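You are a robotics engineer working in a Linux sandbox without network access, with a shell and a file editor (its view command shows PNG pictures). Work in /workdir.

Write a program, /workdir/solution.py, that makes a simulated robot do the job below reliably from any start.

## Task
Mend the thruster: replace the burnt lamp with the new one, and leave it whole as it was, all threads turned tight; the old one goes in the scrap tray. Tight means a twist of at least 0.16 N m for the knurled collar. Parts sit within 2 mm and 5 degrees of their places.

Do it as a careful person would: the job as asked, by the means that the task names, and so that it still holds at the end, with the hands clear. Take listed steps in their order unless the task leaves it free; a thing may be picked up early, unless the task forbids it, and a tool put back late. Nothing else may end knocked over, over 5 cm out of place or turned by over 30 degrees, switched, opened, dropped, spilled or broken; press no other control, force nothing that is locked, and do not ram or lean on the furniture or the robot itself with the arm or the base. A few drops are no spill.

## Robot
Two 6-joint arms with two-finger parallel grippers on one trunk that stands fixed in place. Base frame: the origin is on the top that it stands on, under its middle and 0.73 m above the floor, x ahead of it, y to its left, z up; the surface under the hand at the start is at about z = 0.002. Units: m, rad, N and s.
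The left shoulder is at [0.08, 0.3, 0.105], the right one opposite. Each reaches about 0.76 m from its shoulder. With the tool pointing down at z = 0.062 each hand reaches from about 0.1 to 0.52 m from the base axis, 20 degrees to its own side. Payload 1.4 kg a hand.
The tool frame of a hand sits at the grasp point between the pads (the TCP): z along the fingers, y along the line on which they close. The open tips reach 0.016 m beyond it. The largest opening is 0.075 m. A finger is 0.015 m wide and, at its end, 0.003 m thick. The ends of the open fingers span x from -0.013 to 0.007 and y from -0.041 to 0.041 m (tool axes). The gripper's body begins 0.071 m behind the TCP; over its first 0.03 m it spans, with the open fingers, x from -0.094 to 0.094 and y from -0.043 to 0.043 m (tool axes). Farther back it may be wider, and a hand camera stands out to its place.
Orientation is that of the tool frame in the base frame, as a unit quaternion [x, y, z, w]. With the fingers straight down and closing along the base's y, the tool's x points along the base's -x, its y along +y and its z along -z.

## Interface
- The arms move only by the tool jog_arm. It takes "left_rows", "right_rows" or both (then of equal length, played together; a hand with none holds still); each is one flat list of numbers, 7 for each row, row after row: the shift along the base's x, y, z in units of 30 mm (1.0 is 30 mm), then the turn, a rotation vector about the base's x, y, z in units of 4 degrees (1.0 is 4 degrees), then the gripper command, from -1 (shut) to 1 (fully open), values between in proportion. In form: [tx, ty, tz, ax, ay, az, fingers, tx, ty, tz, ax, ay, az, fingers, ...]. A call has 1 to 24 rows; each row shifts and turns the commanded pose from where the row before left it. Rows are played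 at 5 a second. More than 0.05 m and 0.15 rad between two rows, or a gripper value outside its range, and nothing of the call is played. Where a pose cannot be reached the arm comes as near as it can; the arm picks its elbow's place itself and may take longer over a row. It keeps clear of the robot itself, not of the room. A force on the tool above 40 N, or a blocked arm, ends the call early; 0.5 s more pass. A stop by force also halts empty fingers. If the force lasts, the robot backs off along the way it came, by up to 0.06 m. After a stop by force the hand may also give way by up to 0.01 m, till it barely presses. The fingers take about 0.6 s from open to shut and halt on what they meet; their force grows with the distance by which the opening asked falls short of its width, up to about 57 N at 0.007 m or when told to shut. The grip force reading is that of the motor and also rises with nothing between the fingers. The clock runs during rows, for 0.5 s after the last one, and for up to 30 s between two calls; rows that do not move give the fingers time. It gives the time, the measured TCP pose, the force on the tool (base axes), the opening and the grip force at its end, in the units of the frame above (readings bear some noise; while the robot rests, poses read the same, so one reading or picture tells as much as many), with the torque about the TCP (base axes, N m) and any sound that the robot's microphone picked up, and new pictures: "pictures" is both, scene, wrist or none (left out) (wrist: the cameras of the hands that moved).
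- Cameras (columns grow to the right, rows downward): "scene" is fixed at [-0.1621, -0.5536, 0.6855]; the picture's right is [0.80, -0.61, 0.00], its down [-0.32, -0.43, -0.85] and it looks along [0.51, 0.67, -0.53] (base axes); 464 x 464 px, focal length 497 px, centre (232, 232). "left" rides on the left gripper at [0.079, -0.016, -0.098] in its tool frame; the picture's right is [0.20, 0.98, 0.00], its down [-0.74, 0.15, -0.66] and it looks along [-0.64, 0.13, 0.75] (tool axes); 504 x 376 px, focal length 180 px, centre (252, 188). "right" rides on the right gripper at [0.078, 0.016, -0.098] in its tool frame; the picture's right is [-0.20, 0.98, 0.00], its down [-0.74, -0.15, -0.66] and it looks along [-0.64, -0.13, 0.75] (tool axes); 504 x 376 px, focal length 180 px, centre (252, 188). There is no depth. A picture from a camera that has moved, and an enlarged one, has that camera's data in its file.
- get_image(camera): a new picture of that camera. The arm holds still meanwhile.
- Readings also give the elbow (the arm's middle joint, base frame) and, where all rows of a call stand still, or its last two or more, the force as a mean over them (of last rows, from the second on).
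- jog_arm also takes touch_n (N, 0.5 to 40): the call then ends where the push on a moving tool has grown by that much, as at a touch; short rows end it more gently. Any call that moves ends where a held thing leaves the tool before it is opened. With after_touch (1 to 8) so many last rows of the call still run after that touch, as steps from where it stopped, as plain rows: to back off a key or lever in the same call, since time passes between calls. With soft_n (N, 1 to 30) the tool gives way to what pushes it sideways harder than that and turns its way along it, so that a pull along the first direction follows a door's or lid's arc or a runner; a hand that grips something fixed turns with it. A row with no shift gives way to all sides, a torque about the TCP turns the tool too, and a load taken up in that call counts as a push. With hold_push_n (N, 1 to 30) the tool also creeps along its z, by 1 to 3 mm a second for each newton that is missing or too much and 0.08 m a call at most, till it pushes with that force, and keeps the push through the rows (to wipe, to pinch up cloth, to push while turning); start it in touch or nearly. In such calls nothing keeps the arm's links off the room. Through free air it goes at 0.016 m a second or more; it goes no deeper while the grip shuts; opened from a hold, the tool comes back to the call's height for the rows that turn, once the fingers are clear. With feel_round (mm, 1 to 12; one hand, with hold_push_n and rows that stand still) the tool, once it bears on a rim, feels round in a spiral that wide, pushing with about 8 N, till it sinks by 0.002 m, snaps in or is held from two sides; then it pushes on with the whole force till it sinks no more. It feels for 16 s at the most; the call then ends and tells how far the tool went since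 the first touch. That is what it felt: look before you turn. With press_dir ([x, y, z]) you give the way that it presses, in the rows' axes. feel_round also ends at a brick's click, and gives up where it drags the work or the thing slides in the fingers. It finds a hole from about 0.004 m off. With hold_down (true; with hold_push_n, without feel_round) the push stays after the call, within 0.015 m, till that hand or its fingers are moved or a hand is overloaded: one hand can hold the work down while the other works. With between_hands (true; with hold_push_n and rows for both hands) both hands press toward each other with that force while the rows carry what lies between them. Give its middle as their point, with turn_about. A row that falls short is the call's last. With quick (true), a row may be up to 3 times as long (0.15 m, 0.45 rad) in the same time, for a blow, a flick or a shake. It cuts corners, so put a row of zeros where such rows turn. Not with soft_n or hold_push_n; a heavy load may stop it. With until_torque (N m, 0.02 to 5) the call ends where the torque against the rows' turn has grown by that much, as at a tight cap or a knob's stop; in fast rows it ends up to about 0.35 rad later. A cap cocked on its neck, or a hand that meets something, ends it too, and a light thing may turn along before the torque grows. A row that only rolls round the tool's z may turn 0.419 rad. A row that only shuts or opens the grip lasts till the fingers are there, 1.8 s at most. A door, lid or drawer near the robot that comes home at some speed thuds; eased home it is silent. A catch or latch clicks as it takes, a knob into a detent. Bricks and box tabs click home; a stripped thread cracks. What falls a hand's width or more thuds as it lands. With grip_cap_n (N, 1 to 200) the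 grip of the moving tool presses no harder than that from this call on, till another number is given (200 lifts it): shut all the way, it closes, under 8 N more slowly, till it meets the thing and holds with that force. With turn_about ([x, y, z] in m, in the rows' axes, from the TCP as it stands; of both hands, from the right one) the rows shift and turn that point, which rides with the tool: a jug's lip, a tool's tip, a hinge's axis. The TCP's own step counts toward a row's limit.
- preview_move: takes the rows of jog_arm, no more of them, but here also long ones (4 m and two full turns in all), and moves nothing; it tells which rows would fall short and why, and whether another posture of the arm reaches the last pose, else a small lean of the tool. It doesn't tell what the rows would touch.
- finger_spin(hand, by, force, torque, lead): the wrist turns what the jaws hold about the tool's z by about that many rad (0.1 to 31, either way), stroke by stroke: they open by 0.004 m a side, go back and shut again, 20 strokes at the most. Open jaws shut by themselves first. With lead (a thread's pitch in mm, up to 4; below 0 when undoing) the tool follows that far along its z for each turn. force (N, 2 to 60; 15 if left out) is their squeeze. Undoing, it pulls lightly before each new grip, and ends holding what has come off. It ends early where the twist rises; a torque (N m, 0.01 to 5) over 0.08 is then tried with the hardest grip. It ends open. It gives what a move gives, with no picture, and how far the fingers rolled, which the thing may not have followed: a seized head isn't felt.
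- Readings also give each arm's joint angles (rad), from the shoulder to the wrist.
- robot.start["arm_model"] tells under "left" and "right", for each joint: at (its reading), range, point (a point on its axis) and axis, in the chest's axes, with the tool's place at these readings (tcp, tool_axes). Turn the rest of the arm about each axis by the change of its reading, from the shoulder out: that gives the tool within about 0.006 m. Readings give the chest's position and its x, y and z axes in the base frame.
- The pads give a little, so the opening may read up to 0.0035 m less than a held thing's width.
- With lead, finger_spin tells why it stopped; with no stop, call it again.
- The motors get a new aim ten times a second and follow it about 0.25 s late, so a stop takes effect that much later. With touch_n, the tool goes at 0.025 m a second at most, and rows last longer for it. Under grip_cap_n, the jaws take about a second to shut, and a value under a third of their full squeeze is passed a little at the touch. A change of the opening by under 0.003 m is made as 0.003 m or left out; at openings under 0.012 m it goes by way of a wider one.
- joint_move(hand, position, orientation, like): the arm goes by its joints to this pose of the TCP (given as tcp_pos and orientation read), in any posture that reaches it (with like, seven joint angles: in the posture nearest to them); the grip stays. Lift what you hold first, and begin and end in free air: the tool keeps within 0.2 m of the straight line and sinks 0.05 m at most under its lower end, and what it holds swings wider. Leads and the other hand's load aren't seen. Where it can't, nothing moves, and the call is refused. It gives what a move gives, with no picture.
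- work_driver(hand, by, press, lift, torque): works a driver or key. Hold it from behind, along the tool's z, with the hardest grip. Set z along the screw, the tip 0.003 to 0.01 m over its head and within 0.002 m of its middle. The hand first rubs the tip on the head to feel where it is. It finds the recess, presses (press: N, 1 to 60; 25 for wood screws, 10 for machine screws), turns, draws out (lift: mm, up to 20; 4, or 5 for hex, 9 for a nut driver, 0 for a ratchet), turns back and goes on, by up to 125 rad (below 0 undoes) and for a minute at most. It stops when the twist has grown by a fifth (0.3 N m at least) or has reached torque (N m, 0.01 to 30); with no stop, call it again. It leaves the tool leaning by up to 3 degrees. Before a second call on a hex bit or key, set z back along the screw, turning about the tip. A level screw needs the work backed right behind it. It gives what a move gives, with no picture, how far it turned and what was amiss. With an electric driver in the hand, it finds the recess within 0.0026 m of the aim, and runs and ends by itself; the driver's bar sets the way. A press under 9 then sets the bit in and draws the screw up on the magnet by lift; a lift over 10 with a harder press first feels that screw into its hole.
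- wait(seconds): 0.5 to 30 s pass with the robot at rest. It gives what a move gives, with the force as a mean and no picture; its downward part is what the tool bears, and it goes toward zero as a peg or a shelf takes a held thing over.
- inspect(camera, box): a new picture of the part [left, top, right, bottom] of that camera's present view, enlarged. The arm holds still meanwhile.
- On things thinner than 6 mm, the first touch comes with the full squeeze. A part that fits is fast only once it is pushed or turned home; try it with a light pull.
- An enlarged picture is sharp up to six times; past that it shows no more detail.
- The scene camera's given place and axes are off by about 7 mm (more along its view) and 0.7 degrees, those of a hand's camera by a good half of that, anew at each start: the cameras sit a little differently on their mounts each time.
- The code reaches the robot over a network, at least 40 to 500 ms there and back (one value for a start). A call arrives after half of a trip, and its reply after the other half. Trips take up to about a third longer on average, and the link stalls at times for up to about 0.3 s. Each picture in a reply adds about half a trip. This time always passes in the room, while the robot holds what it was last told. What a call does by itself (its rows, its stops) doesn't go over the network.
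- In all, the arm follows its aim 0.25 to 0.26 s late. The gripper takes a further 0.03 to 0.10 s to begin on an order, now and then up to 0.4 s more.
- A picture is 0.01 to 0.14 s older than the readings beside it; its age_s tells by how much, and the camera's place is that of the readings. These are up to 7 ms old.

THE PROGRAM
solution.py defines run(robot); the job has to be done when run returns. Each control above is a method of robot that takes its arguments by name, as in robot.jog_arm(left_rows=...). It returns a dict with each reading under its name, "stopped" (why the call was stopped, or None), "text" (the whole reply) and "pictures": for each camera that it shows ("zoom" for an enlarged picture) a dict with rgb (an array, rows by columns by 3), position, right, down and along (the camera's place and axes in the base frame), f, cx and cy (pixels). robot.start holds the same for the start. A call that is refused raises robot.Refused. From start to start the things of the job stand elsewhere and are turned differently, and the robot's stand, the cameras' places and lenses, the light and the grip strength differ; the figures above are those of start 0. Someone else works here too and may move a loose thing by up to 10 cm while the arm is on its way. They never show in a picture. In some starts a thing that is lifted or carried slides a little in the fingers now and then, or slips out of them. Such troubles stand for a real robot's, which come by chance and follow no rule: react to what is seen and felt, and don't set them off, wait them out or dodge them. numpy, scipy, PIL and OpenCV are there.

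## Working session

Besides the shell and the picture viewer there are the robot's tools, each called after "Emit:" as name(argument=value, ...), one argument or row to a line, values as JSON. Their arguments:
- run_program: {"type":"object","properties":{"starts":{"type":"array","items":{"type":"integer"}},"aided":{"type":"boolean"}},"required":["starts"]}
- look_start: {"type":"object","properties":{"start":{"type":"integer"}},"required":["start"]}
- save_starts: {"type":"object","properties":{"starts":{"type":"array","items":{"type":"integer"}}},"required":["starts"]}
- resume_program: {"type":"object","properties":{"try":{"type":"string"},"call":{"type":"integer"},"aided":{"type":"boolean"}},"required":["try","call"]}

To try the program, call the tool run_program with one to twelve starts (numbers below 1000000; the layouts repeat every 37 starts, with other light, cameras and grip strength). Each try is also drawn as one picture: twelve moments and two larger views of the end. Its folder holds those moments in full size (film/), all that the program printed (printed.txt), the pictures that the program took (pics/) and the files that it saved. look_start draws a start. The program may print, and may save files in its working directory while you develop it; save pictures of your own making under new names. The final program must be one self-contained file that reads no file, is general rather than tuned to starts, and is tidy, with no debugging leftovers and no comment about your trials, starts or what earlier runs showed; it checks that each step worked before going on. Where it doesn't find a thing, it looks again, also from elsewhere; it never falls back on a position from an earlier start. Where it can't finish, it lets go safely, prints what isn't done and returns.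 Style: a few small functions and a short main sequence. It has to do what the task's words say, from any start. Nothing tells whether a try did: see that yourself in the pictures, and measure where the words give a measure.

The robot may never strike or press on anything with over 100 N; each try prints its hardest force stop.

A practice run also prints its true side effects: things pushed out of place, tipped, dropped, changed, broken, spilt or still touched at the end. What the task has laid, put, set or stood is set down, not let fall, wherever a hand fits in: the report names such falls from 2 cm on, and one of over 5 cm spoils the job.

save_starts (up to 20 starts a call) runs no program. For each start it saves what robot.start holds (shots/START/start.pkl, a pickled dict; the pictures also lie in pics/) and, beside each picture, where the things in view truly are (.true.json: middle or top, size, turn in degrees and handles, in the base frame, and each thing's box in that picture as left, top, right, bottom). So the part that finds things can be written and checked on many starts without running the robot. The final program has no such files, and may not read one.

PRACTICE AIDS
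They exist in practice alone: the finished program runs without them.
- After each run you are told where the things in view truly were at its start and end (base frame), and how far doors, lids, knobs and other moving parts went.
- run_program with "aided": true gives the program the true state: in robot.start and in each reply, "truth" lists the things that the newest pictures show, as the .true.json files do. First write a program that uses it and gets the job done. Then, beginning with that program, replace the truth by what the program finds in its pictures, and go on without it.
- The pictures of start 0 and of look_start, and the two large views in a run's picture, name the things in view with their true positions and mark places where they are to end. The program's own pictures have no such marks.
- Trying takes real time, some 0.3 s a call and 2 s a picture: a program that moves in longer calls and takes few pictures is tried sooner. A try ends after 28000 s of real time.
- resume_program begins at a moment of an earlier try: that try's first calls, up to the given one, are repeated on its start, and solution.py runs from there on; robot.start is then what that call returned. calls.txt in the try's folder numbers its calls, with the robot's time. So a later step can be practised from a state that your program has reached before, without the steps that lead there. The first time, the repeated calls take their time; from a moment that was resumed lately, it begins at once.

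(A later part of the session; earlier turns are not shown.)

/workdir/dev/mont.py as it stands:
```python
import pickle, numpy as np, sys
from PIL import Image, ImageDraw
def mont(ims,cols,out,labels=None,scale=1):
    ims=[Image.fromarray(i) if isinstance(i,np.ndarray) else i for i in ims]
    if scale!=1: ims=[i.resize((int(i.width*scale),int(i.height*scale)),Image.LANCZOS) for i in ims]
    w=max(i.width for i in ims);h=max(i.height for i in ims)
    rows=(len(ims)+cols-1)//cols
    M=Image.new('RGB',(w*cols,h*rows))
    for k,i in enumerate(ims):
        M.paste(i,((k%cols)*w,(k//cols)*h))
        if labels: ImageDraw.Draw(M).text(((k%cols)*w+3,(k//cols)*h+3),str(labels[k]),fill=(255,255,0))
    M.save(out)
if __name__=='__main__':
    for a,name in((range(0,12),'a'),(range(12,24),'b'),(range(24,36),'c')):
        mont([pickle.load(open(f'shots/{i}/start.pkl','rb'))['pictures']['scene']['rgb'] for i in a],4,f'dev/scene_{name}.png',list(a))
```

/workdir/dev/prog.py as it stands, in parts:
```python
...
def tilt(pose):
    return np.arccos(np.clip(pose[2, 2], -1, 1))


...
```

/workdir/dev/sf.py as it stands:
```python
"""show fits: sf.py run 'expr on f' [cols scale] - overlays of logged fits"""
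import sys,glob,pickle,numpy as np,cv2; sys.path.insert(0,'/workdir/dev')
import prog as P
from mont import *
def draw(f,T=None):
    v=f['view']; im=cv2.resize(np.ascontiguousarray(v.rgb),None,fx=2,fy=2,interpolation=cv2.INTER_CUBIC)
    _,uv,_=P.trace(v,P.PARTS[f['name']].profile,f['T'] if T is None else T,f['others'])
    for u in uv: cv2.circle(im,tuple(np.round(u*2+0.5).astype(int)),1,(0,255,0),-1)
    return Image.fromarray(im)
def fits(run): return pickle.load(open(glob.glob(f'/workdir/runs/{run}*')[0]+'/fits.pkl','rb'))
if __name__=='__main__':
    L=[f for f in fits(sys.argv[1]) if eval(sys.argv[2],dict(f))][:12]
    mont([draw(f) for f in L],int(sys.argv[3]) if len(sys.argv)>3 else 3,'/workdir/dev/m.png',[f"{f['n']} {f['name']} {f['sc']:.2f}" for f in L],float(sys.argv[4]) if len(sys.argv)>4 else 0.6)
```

```bash
cd /workdir; for s in 53 55 57; do echo == $s; grep -E "^\[[0-9]+\]    fit" runs/046_start$s/trace.txt | grep -v hold | awk '{for(i=1;i<=NF;i++) if($i ~ /^sc/){s=substr($i,3)+0}; if(s>=0.4 && $0 ~ /tilt([1-9][0-9]+)@/) print}' | cut -c1-110; done; python3 - <<'E'
import sys; sys.path.insert(0,'/workdir/dev'); sys.argv=['x']
import sf,prog as P,numpy as np
from mont import mont
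L=[f for r in('046_start53','046_start55','046_start57') for f in sf.fits(r) if f['sc']>=.45 and P.tilt(f['T'])>.2 and not f['held'] and len(f['guesses'])>1][:9]
mont([sf.draw(f) for f in L],3,'/workdir/dev/m.png',[f"{f['n']} {f['name']} {f['sc']:.2f}" for f in L],.4)
E
```

```text
== 53
[570]    fit collar [565.6  -6.5  30.2] x26 tilt91@88 sc0.57 
== 55
[243]    fit cage [390.9 122.   27.6] x30 tilt99@65 sc0.68 
[250]    fit cage [394.9 118.8  29.9] d[ 4.  -3.2  2.3] tilt92@65 sc0.72 
[253]    fit cage [395.  118.5  33.1] d[ 0.1 -0.3  3.2] tilt91@65 sc0.72 
[256]    fit cage [400.  116.4  34.9] d[ 5.  -2.1  1.8] tilt91@66 sc0.68 
[268]    fit cage [400.6 116.2  16.7] x30 tilt98@66 sc0.69 
[275]    fit cage [401.8 115.1  17.1] d[ 1.2 -1.1  0.3] tilt92@65 sc0.67 
[278]    fit cage [395.5 118.   18.8] d[-6.3  2.9  1.7] tilt91@66 sc0.75 
[281]    fit cage [395.3 118.2  19.8] d[-0.2  0.2  1.1] tilt92@65 sc0.73 
[301]    fit cage [394.5 119.5  23.5] x30 tilt98@66 sc0.69 
[308]    fit cage [395.3 118.2  20.3] d[ 0.8 -1.4 -3.2] tilt92@65 sc0.74 
[311]    fit cage [395.3 118.2  21.8] d[-0.  -0.   1.5] tilt91@65 sc0.75 
[314]    fit cage [395.3 118.2  22.4] d[-0.   0.   0.6] tilt91@65 sc0.75 
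[726]    fit collar [412.1 127.9  27.3] x26 tilt88@-114 sc0.40 
[738]    fit collar [508.4  83.6 -92.5] x26 tilt90@-114 sc0.41 
[756]    fit collar [426.5 142.6  25.7] x26 tilt88@-57 sc0.42 
[757]    fit collar [559.5  44.5  38.2] x26 tilt93@-86 sc0.48 
[781]    fit collar [448.5 226.   36.2] x26 tilt87@-114 sc0.62 
[787]    fit collar [ 479.   250.3 -142.5] x35 tilt98@-114 sc0.75 
[790]    fit collar [ 482.   256.1 -141. ] d[3.  5.9 1.5] tilt99@-116 sc0.52 
== 57
[365]    fit new lamp [322.1 249.1  16. ] x26 tilt106@-2 sc0.41 
[366]    fit new lamp [511.7  -8.1  41.8] x26 tilt165@-44 sc0.52 
[378]    fit new lamp [513.4  -7.7  40.1] x26 tilt165@-44 sc0.52 
[390]    fit new lamp [514.5  -9.   38.8] x26 tilt165@-43 sc0.49 
[391]    fit new lamp [ 545.2 -157.   -14.6] x26 tilt86@-96 sc0.42 
```

View /workdir/dev/m.png

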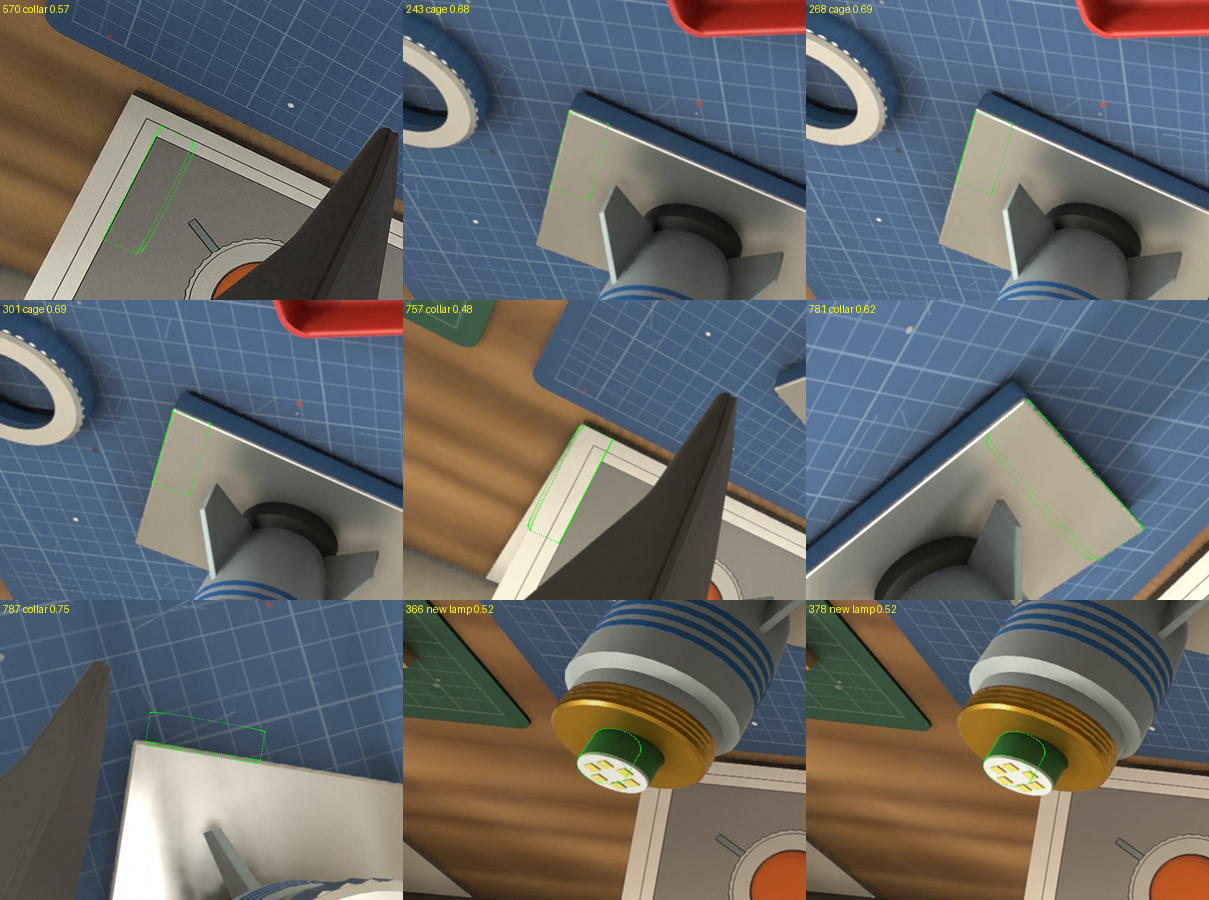

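```bash
cd /workdir && wc -l dev/prog.py && sed -n 1,420p dev/prog.py
```

```text
1114 dev/prog.py
"""Replaces the thruster's burnt lamp, with the left arm.

The arm's readings are off by degrees, so the hand camera takes its bearings from the ruling of the cutting mat.
The round parts are measured by laying their outlines on enlarged pictures, both at rest and in the hand.
A pose is a 4 x 4 matrix; that of a part sits at the middle of its foot, that of the neck at its top.
"""
from collections import namedtuple
from operator import itemgetter

import cv2
import numpy as np
from scipy.optimize import least_squares
from scipy.spatial.transform import Rotation as Rot

MAT_Z, CELL, NECK_Z, TRAY_FLOOR_Z, TRAVEL_Z = 0.002, 0.01, 0.114, 0.0065, 0.178
UP = np.array([0.0, 0.0, 1.0])
PLAN = np.dstack(np.meshgrid(np.arange(0.05, 0.62, 0.002), np.arange(-0.2, 0.48, 0.002), 0.0, indexing="ij"))

# The hand, in the tool's axes. It leans outward at work, since the wrist can't point it straight down that high.
CAMERA_AT = np.array([0.0786, -0.0164, -0.0975])
CAMERA_AXES = Rot.from_quat([-0.2722, -0.2212, 0.5913, 0.7262]).as_matrix()
TIP_CORNER, PAD = np.array([0.005, 0.0015, 0.016]), np.array([0, 0, 0.016])
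HULL = np.array([(x, y, z) for x in np.linspace(-0.094, 0.094, 9) for y in (-0.045, 0, 0.045) for z in (-0.071, -0.13)]
                + [(x, y, -0.19) for x in (-0.08, 0) for y in (-0.04, 0.04)]
                + [t * CAMERA_AT + (1 - t) * PAD for t in (0.2, 0.4, 0.6, 0.8)])
OPEN, LEAN, LEANS = 0.075, np.radians(15), np.radians(range(-50, 51, 10))
WRIST, STRETCH, ELBOW = np.array([0, 0, -0.2]), 0.458, 0.075

# Where the hand goes to look round: distance and bearing from the shoulder, and spin.
LOOKOUTS = [(0.2, -5, 0), (0.2, -25, 0), (0.23, -55, 0), (0.3, -25, 0), (0.3, 0, 0), (0.22, -40, 90), (0.33, -45, 70),
            (0.32, -55, 0), (0.36, -35, 0), (0.3, -15, -70), (0.2, -20, -70), (0.17, 0, 0), (0.17, -20, 60)]

# Colours as log red/green, log blue/green and log brightness, each less the mat's, and how far they may stray.
RED = (1.3, -0.39, -0.2), (0.4, 0.25, 0.9)
ORANGE = (0.87, -1.0, -0.1), (0.3, 0.45, 0.9)
BRASS = (0.55, -1.2, -0.3), (0.25, 0.4, 0.9)
GREEN = (-0.55, -0.75, -0.75), (0.4, 0.3, 0.7)
CREAM = (0.33, -0.65, 0.55), (0.25, 0.45, 0.6)
PALE = (0.29, -0.35, 0.4), (0.2, 0.2, 0.7)
SOOT = (0.42, -0.5, -1.1), (0.25, 0.25, 0.6)

# Sections of the round parts, as (radius, height) from the foot's inside round the outside to the top's inside.
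LAMP = np.array([(0, 0), (9.95, 0), (9.95, 18.05), (9.7, 18.6), (0, 18.6)]) / 1000
CAGE = np.array([(10.5, 5), (10.5, 0), (15.05, 0), (15.05, 13.95), (13, 13.95)]) / 1000
DOME = np.array([(16.5, 5), (16.5, 0), (21.05, 0), (21.05, 3), (18.05, 3)]
                + [(18.05 * np.cos(a), 18.3 + 16.8 * np.sin(a)) for a in np.radians(range(0, 91, 5))]) / 1000
COLLAR = np.array([(22.3, 5), (22.3, 0), (27.5, 0), (27.5, 13.9), (26, 15.5), (18.25, 15.5), (18.25, 13)]) / 1000
HEAD = np.r_[COLLAR[:5], [(0.01805, 0.0155)], DOME[5:] + [0, 0.0075]]
NECK = np.array([(0, -8.1), (22, -8.1), (22, -1.1), (21, 0), (10.25, 0), (10.25, -5)]) / 1000

# colours: by the height at which they show; grip: the pads' ends over the foot; seat: the foot over the neck's top in
# the whole thruster; rests: the tilts at which the part can lie when it has toppled.
Part = namedtuple("Part", "profile radius height colours grip seat rests")
PARTS = {
    "neck": Part(NECK, 0.022, 0, {-0.003: BRASS}, 0, 0, ()),
    "head": Part(HEAD, 0.0275, 0.043, {0.026: ORANGE}, 0, -0.0075, ()),
    "burnt lamp": Part(LAMP, 0.01, 0.0186, {0.01: SOOT}, 0.0115, -0.0083, (90,)),
    "new lamp": Part(LAMP, 0.01, 0.0186, {0.003: GREEN, 0.018: CREAM}, 0.0115, -0.0083, (90, 180)),
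    "cage": Part(CAGE, 0.015, 0.022, {0.01: PALE}, 0.005, 0, (90, 170)),
    "dome": Part(DOME, 0.021, 0.035, {0.018: ORANGE}, 0.009, 0, (156,)),
    "collar": Part(COLLAR, 0.0275, 0.0155, {0.015: PALE}, 0.004, -0.0075, (90, 180)),
}
# The heights over the neck at which a part's foot is still well clear, and only just clear, of a close fit.
APPROACH = {"new lamp": (0.02, 0.003), "cage": (0.02, 0.013), "dome": (0.03, 0.018), "collar": (0.042, 0.008)}
THREAD = 0.006
SHARE = itemgetter(1)


class Trouble(Exception):
    """The job can't go on."""


class Missed(Exception):
    """A part is not where the hand needs it; the step has to begin again."""


# ---------------------------------------------------------------- geometry

def turn(rotvec):
    return Rot.from_rotvec(rotvec).as_matrix()


def frame(place, axes=np.eye(3)):
    pose = np.eye(4)
    pose[:3, :3], pose[:3, 3] = axes, place
    return pose


def camera_pose(picture):
    axes = np.transpose([picture["right"], picture["down"], picture["along"]])
    return frame(picture["position"], Rot.from_matrix(axes).as_matrix())


def apply(pose, points):
    return np.asarray(points) @ pose[:3, :3].T + pose[:3, 3]


def gap(a, b):
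    """The shift and the turn that lead from one pose to another."""
    return np.r_[b[:3, 3] - a[:3, 3], Rot.from_matrix(b[:3, :3] @ a[:3, :3].T).as_rotvec()]


def moved(pose, step):
    step = np.r_[step, 0, 0, 0]
    return frame(pose[:3, 3] + step[:3], turn(step[3:6]) @ pose[:3, :3])


def apart(a, b):
    return np.linalg.norm(np.asarray(a)[..., :2] - np.asarray(b)[..., :2], axis=-1)


def tilt(pose):
    return np.arccos(np.clip(pose[2, 2], -1, 1))


def resting(part, place, axes=np.eye(3)):
    """The pose of a part that is turned like this and touches a level top, with its middle over this place."""
    drop = np.r_[part.profile, [(0, part.height)]] @ [np.hypot(*axes[:2, 2]), -axes[2, 2]]
    return frame(place + UP * drop.max() - axes[:, 2] * [1, 1, 0] * part.height / 2, axes)


def toppled(part, place):
    """The ways in which a part may lie at this place."""
    return [resting(part, place, turn(UP * heading) @ turn([0, angle, 0])) for angle in np.radians(part.rests)
            for heading in np.linspace(0, 2 * np.pi, int(24 * np.sin(angle) + 1), endpoint=False)]


def jostled(pose, hinge):
    """Poses near this one: higher, lower and tipped about the hinge."""
    return [moved(pose, [0, 0, rise, *angle * hinge]) for rise in np.linspace(-0.009, 0.009, 7)
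            for angle in np.radians([0, -10, 10, -20, 20])]


# ---------------------------------------------------------------- pictures

def blur(image, sigma):
    return cv2.GaussianBlur(np.asarray(image, np.float32), (0, 0), sigma)


def lookup(image, uv):
    uv = uv.astype(np.float32)
    return cv2.remap(image, uv[..., 0], uv[..., 1], cv2.INTER_LINEAR)


def peaks(values, places, spacing, least):
    """The places of the three highest peaks, the highest first."""
    top = (values == cv2.dilate(values, np.ones((spacing, spacing)))) & (values > least)
    return places[top][np.argsort(-values[top])[:3]]


class View:
    """A picture and the pose of its camera."""

    def __init__(self, picture, pose):
        self.rgb, self.f, self.pose = picture["rgb"], picture["f"], pose
        self.centre = np.array([picture["cx"], picture["cy"]]) - 0.5
        self.size = np.array(self.rgb.shape[1::-1])

    def ray(self, uv):
        return self.pose[:3, :3] @ np.r_[(uv - self.centre) / self.f, 1]

    def pixel(self, points):
        local = (np.asarray(points) - self.pose[:3, 3]) @ self.pose[:3, :3]
        return local[..., :2] / np.maximum(local[..., 2:], 1e-3) * self.f + self.centre

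    def sample(self, image, points):
        return lookup(np.asarray(image, np.float32), self.pixel(points))

    def mat(self):
        r, g, b = np.moveaxis(blur(self.rgb, 1.5), -1, 0)
        return (b > 1.22 * r) & (b > 1.06 * g) & (g > 1.04 * r) & (b > 30)

    def likeness(self, colour):
        logs = np.log(blur(self.rgb, 0.6) + 8)
        r, g, b = np.moveaxis(logs - np.median(logs[self.mat()], axis=0), -1, 0)
        return np.exp(-(((np.dstack([r - g, b - g, (r + g + b) / 3]) - colour[0]) / colour[1]) ** 2).sum(-1))


def fit_to_ruling(view, origin):
    """Refines the view's pose on the mat's ruling; origin is a crossing of two bold lines.
    Returns how far the bold lines lie from where origin puts them, or None without a sure fit."""
    mask = cv2.erode(view.mat().astype(np.float32), np.ones((5, 5)))
    grey = np.log(view.rgb.sum(-1) + 30.0)
    lines = mask * np.clip(grey - blur(grey * mask, view.f / 45) / (blur(mask, view.f / 45) + 1e-6), -0.15, 0.25)
    ahead = (view.pose[:3, 3] + 0.3 * view.pose[2, 3] * view.pose[:3, 2])[:2]
    middle = origin + np.round((ahead - origin) / (5 * CELL)) * 5 * CELL
    ticks = np.arange(-240, 240) * CELL / 8
    offsets = np.meshgrid(ticks, ticks, indexing="ij")
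    plane = np.dstack([offsets[0] + middle[0], offsets[1] + middle[1], 0 * offsets[0] + MAT_Z])
    k, nodes = 2 * np.pi / CELL, plane[4::8, 4::8]

    def phase(step, where):
        eye, rays = view.pose[:3, 3] + step[:3], (nodes[where] - view.pose[:3, 3]) @ turn(step[3:]).T
        return k * (eye + rays * (MAT_Z - eye[2]) / rays[:, 2:] - nodes[where])[:, :2]

    for rough in (True, True, False, False):
        flat, seen = view.sample(lines, plane), view.sample(mask, plane)
        good = blur(seen, 6)[4::8, 4::8] > 0.6
        if good.sum() < 60:
            return None
        waves = np.dstack([(blur(flat * np.cos(k * a), 7) - 1j * blur(flat * np.sin(k * a), 7))[4::8, 4::8] * good
                           for a in offsets])
        if rough:  # the change of phase between neighbouring cells doesn't wrap round
            i, j = np.nonzero(good[:-1, :-1])
            near, far = (np.r_[i, i], np.r_[j, j]), (np.r_[i + 1, i], np.r_[j, j + 1])
            wave = waves[far] * waves[near].conj()
            weight, first = np.abs(wave) ** 0.5, np.zeros(6)
            miss = lambda s: np.r_[(weight * (phase(s, far) - phase(s, near) - np.angle(wave))).ravel(), 100 * s[:2]]
        else:
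            wave = waves[good]
            wave = wave / np.maximum(np.abs(wave), np.percentile(np.abs(wave), 70) + 1e-9)
            mean = np.angle(wave.sum(0))
            weight, first = np.abs(wave), np.r_[mean / k, 0, 0, 0, 0]
            miss = lambda s: (weight * (phase(s, good) - mean - np.angle(wave / np.exp(1j * mean)))).ravel()
        weight = np.minimum(weight / (np.percentile(weight, 70) + 1e-9), 1)
        fit = least_squares(miss, first, loss="cauchy", f_scale=0.05 if rough else 0.15, x_scale=[0.2] * 3 + [1] * 3)
        view.pose = moved(view.pose, fit.x)
    if (np.abs(wave.sum(0)) < 0.85 * np.abs(wave).sum(0)).any():
        return None
    flat, inner = view.sample(blur(lines, 1.3), plane), cv2.erode(np.float32(seen > 0.9), np.ones((7, 7)))
    fifths = lambda image: image[::8].sum(1).reshape(-1, 5).sum(0)
    ridges = [fifths((2 * f - np.roll(f, 3, 0) - np.roll(f, -3, 0)) * w) / (fifths(w) + 1)
              for f, w in ((flat, inner), (flat.T, inner.T))]
    return ((np.argmax(np.multiply(ridges, [1.15, 1, 1, 1, 1]), axis=1) + 2) % 5 - 2) * CELL


def eye_from_fingertips(view, width):
    """The camera's place on the hand, from a view (in the tool's axes) of the dark fingertips over the mat."""
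    blue = cv2.resize(blur(view.rgb[..., 2], 0.7), None, fx=4, fy=4, interpolation=cv2.INTER_CUBIC)
    rows, columns = (np.indices(blue.shape) - 1.5) / 4
    middle, half, rays = TIP_CORNER * [1, 0, 1], np.array([0, width / 2 + TIP_CORNER[1], 0]), []
    for side in (-1, 1):
        tip = view.pixel(middle + side * half) + [0, 15]
        for reach in (60, 14):
            near = (abs(columns - tip[0]) < reach) & (abs(rows - tip[1]) < reach)
            dark = near & (blue <= np.percentile(blue[near], [4, 60]).mean())
            _, labels, stats, _ = cv2.connectedComponentsWithStats(dark.astype(np.uint8))
            finger = labels == 1 + stats[1:, 4].argmax()
            top = rows[finger].min()
            tip = np.array([columns[finger & (rows < top + 2.5)].mean(), top])
        rays.append(view.ray(tip))
    depth, miss = np.linalg.lstsq(np.c_[-rays[0], rays[1]], 2 * half, rcond=None)[:2]
    return middle - depth @ rays / 2 if miss.sum() < 0.001 ** 2 else None


def hidden(profile, points, eye):
    """Which points, given like the eye in a part's axes, lie behind that part."""
    outer = profile[profile[:, 0].argmax():profile[:, 1].argmax() + 1]
    way = (eye - points) / np.linalg.norm(eye - points, axis=1, keepdims=True)
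    path = points[:, None] + way[:, None] * np.geomspace(0.001, 0.08, 50)[:, None]
    solid = np.interp(path[..., 2], outer[:, 1], outer[:, 0], left=0, right=0)
    return (np.hypot(path[..., 0], path[..., 1]) < solid - 0.0002).any(1)


def outline(profile, eye):
    """Points on a round part's rims and flanks as the eye sees them, with their directions, in the part's axes."""
    bearing, distance = np.arctan2(eye[1], eye[0]), np.hypot(*eye[:2])
    ring = lambda r, z, a: np.c_[r * np.cos(a + bearing), r * np.sin(a + bearing), z + 0 * a]
    sides = np.diff(profile, axis=0)
    ways, points, tangents = sides / np.linalg.norm(sides, axis=1, keepdims=True), [], []
    for (r, z), side, last, way in zip(profile[1:], sides[1:], ways, ways[1:]):
        n = round(np.hypot(*side) * 1000)
        a = np.linspace(0, 2 * np.pi, int(r * 6000), endpoint=False)
        facing = [dz * (distance * np.cos(a) - r) > dr * (eye[2] - z) for dr, dz in (last, way)]
        a = a[(facing[0] != facing[1]) | (last @ way < 0.98)]
        points.append(ring(r, z, a))
        tangents.append(ring(1, 0, a + np.pi / 2))
        grazing = (r + (eye[2] - z) * way[0] / way[1]) / distance if way[1] > 0 else 1
        for sign in (-1, 1) if n and abs(grazing) < 1 else ():
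            t, a = (np.arange(n) + 0.5) / n, np.full(n, sign * np.arccos(grazing))
            points.append(ring(r + side[0] * t, z + side[1] * t, a))
            tangents.append(ring(*way, a))
    return np.vstack(points), np.vstack(tangents)


def trace(view, profile, pose, others):
    """An outline as far as the view shows it: its points in the part's axes, their pixels and normals."""
    eye = view.pose[:3, 3]
    points, tangents = outline(profile, apply(np.linalg.inv(pose), eye))
    uv = view.pixel(apply(pose, points))
    along = view.pixel(apply(pose, points + 1e-4 * tangents)) - uv
    seen = ((uv > 2) & (uv < view.size - 3)).all(1)
    for other, place in [(profile, pose), *others]:
        back = np.linalg.inv(place)
        seen &= ~hidden(other, apply(back @ pose, points), apply(back, eye))
    normals = along[:, ::-1] * [1, -1] / np.linalg.norm(along, axis=1, keepdims=True)
    return points[seen], uv[seen], normals[seen]


def edges(view, sigma, uv, normals):
    """The change of colour across an outline at the pixels uv[point, trial]; the mat's ruling doesn't count."""
    soft = blur(np.sqrt(view.rgb + 10.0) * 20, sigma)
    amid_mat = cv2.erode(cv2.dilate(np.float32(view.mat()), np.ones((9, 9))), np.ones((19, 19)))
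    across, down = (lookup(cv2.Sobel(soft, cv2.CV_32F, *way) / 8, uv) for way in ((1, 0), (0, 1)))
    nx, ny = normals.T[:, :, None, None]
    square, aslant = np.linalg.norm([across * nx + down * ny, down * nx - across * ny], axis=-1)
    return np.maximum(square - 0.7 * aslant, 0) * sigma * (1 - lookup(amid_mat, uv))


def snap(view, profile, guess, others, loose):
    """Draws an outline onto the nearest edges; only a loose part may rise or tilt.
    Returns its pose and the share of the outline that was found."""
    posed = lambda s: moved(guess, [*0.01 * s[:3] * [1, 1, loose], *0.1 * loose * guess[:3, :2] @ s[3:]])
    pose, step = guess, np.zeros(5)
    for window in (5, 3, 2, 1.5):
        points, uv, normals = trace(view, profile, pose, others)
        if len(points) < 40:
            return guess, 0
        offsets = np.arange(-window, window + 0.01, 0.125)
        strength = edges(view, 1.0, uv[:, None] + normals[:, None] * offsets[:, None], normals)
        best = (strength * np.exp(-0.5 * (offsets / window) ** 2 * (window > 2))).argmax(1)
        peak = strength.max(1) * (best > 0) * (best < len(offsets) - 1)
        goal, weight = uv + normals * offsets[best, None], np.clip(peak / 4 - 0.4, 0, 1)
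        miss = lambda s: ((view.pixel(apply(posed(s), points)) - goal) * normals).sum(1)
        step = least_squares(lambda s: np.r_[weight * miss(s), 0.5 * s], step, loss="cauchy", f_scale=0.25 * window).x
        pose = posed(step)
    return pose, np.mean(np.minimum(3 * weight, 1) * (abs(miss(step)) < 0.8))


def rough_fits(view, profile, guess, reach, others):
    """The poses within reach of the guess at which an outline about meets the picture's edges, and how well."""
    points, _, normals = trace(view, profile, guess, others)
    if len(points) < 40:
        return []
    ticks = np.linspace(-reach, reach, 49)
    shifts = np.dstack(np.meshgrid(ticks, ticks, 0))
    pace = max(1.5, reach / 24 * view.f / np.linalg.norm(guess[:3, 3] - view.pose[:3, 3]))
    strength = edges(view, pace, view.pixel(apply(guess, points)[:, None] + shifts.reshape(-1, 3)), normals)
    match = (strength / (strength + 6)).mean(0).reshape(49, 49)
    return [(moved(guess, top[:3]), top[3]) for top in peaks(match, np.dstack([shifts, match]), 5, 0.7 * match.max())]


def fit_part(view, profile, guesses, reach, others, loose):
    """The pose near any of the guesses that suits the picture best, and the share of its outline that was found."""
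    rough = sorted((fit for guess in guesses for fit in rough_fits(view, profile, guess, reach, others)), key=SHARE)
    return max((snap(view, profile, start, others, loose) for start, _ in [(guesses[0], 0)] + rough[-8:]), key=SHARE)


def coloured_spots(view, part, z, cells):
    """The places, among these cells of PLAN, where patches of the part's colours and size suggest that it stands or
    lies at this height. Islands, which have mat or tray all round them, count most."""
    ground = view.sample(view.mat() | (view.likeness(RED) > 0.2), PLAN + UP * (z + part.height / 2))
    _, labels, boxes, _ = cv2.connectedComponentsWithStats(np.uint8(ground < 0.5))
    islands = (boxes[labels, 2:4].max(-1) * 0.002 < 2 * (part.radius + part.height)) & (z < NECK_Z / 2)
    flats = [view.sample(view.likeness(colour), PLAN + UP * (z + height)) for height, colour in part.colours.items()]
    patches = np.min([blur(flat, part.radius * 300) - blur(flat, part.radius * 900) for flat in flats], 0)
    merit = patches + blur(islands * (1 + 4 * sum(flats)), part.radius * 400)
    return peaks(merit, PLAN + UP * z, 15, np.where(cells, 0.03, np.inf))


def green_end_down(view, pose):
    """The new lamp's outline fits either way round: turns its pose so that the green end is the foot."""
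    part = PARTS["new lamp"]
    ends = apply(pose, [0 * UP, part.height * UP])
    near = np.linalg.norm(ends - view.pose[:3, 3], axis=1).argmin()
    r, g, b = view.sample(blur(view.rgb, 3), ends[None])[0, near]
    return pose if (g > 1.25 * r) == (near == 0) else pose @ frame(part.height * UP, turn([np.pi, 0, 0]))


def tray_in(view):
    """The middle of the tray's floor, if the view shows the whole tray."""
    red = view.sample(view.likeness(RED), PLAN + UP * 0.013) > 0.3
    for blob in cv2.findContours(red.astype(np.uint8), cv2.RETR_EXTERNAL, cv2.CHAIN_APPROX_NONE)[0]:
        (column, row), sides, _ = cv2.minAreaRect(blob)
        if 0.072 < min(sides) * 0.002 < 0.125 and 0.092 < max(sides) * 0.002 < 0.145:
            return PLAN[round(row), round(column)] + UP * TRAY_FLOOR_Z
    return None


# ---------------------------------------------------------------- the arm

class Arm:
    """The arm's kinematics."""

    def __init__(self, model, chest):
        self.used = np.any(model["axis"], axis=1)
        axes, points, self.home, self.range = (np.array(model[k])[self.used] for k in ("axis", "point", "at", "range"))
        self.axes, self.points = axes / np.linalg.norm(axes, axis=1, keepdims=True), points + chest
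        self.tool = frame(np.add(model["tcp"], chest), Rot.from_matrix(np.transpose(model["tool_axes"])).as_matrix())

    def chain(self, q):
        pose, links = np.eye(4), []
        for axis, point, angle in zip(self.axes, self.points, q - self.home):
            links.append((pose[:3, :3] @ axis, apply(pose, point)))
            axes = turn(axis * angle)
            pose = pose @ frame(point - axes @ point, axes)
        return pose @ self.tool, links

    def pose(self, q):
        return self.chain(q)[0]

    def motors(self, q):
        return np.array([point for _, point in self.chain(q)[1]])

    def joints(self, pose, q):
        for _ in range(30):
            now, links = self.chain(q)
            jacobian = np.array([np.r_[np.cross(axis, now[:3, 3] - point), axis] for axis, point in links]).T
            step = np.linalg.solve(jacobian, gap(now, pose))
            q = q + step * min(1, 0.4 / (np.abs(step).max() + 1e-12))
            q[2] = max(q[2], 0.5)  # the elbow keeps its bend
            if np.abs(step).max() < 1e-4:
                break
        return q


class Hand:
    """The left hand in the mat's frame. q are the joints as read, aim as commanded; bias makes either true."""

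    def __init__(self, robot):
        self.robot, self.arm = robot, Arm(robot.start["arm_model"]["left"], robot.start["chest position"])
        self.shoulder, self.mount = self.arm.points[0, :2], frame(CAMERA_AT, CAMERA_AXES)
        self.lens, self.origin = robot.start["pictures"]["left"], None
        self.bias, self.jaws, self.idle, self.held_width, self.blocked = np.zeros(6), 1.0, 0.0, 0.0, False
        self.read(robot.start)
        self.aim, self.camera_to_tool = self.q, np.linalg.inv(camera_pose(self.lens)) @ self.pose

    def read(self, reply):
        pose = frame(reply["left_tcp_pos"], Rot.from_quat(reply["left_orientation"]).as_matrix())
        self.q = self.arm.joints(pose, np.array(reply["left_joint angles"])[self.arm.used])
```

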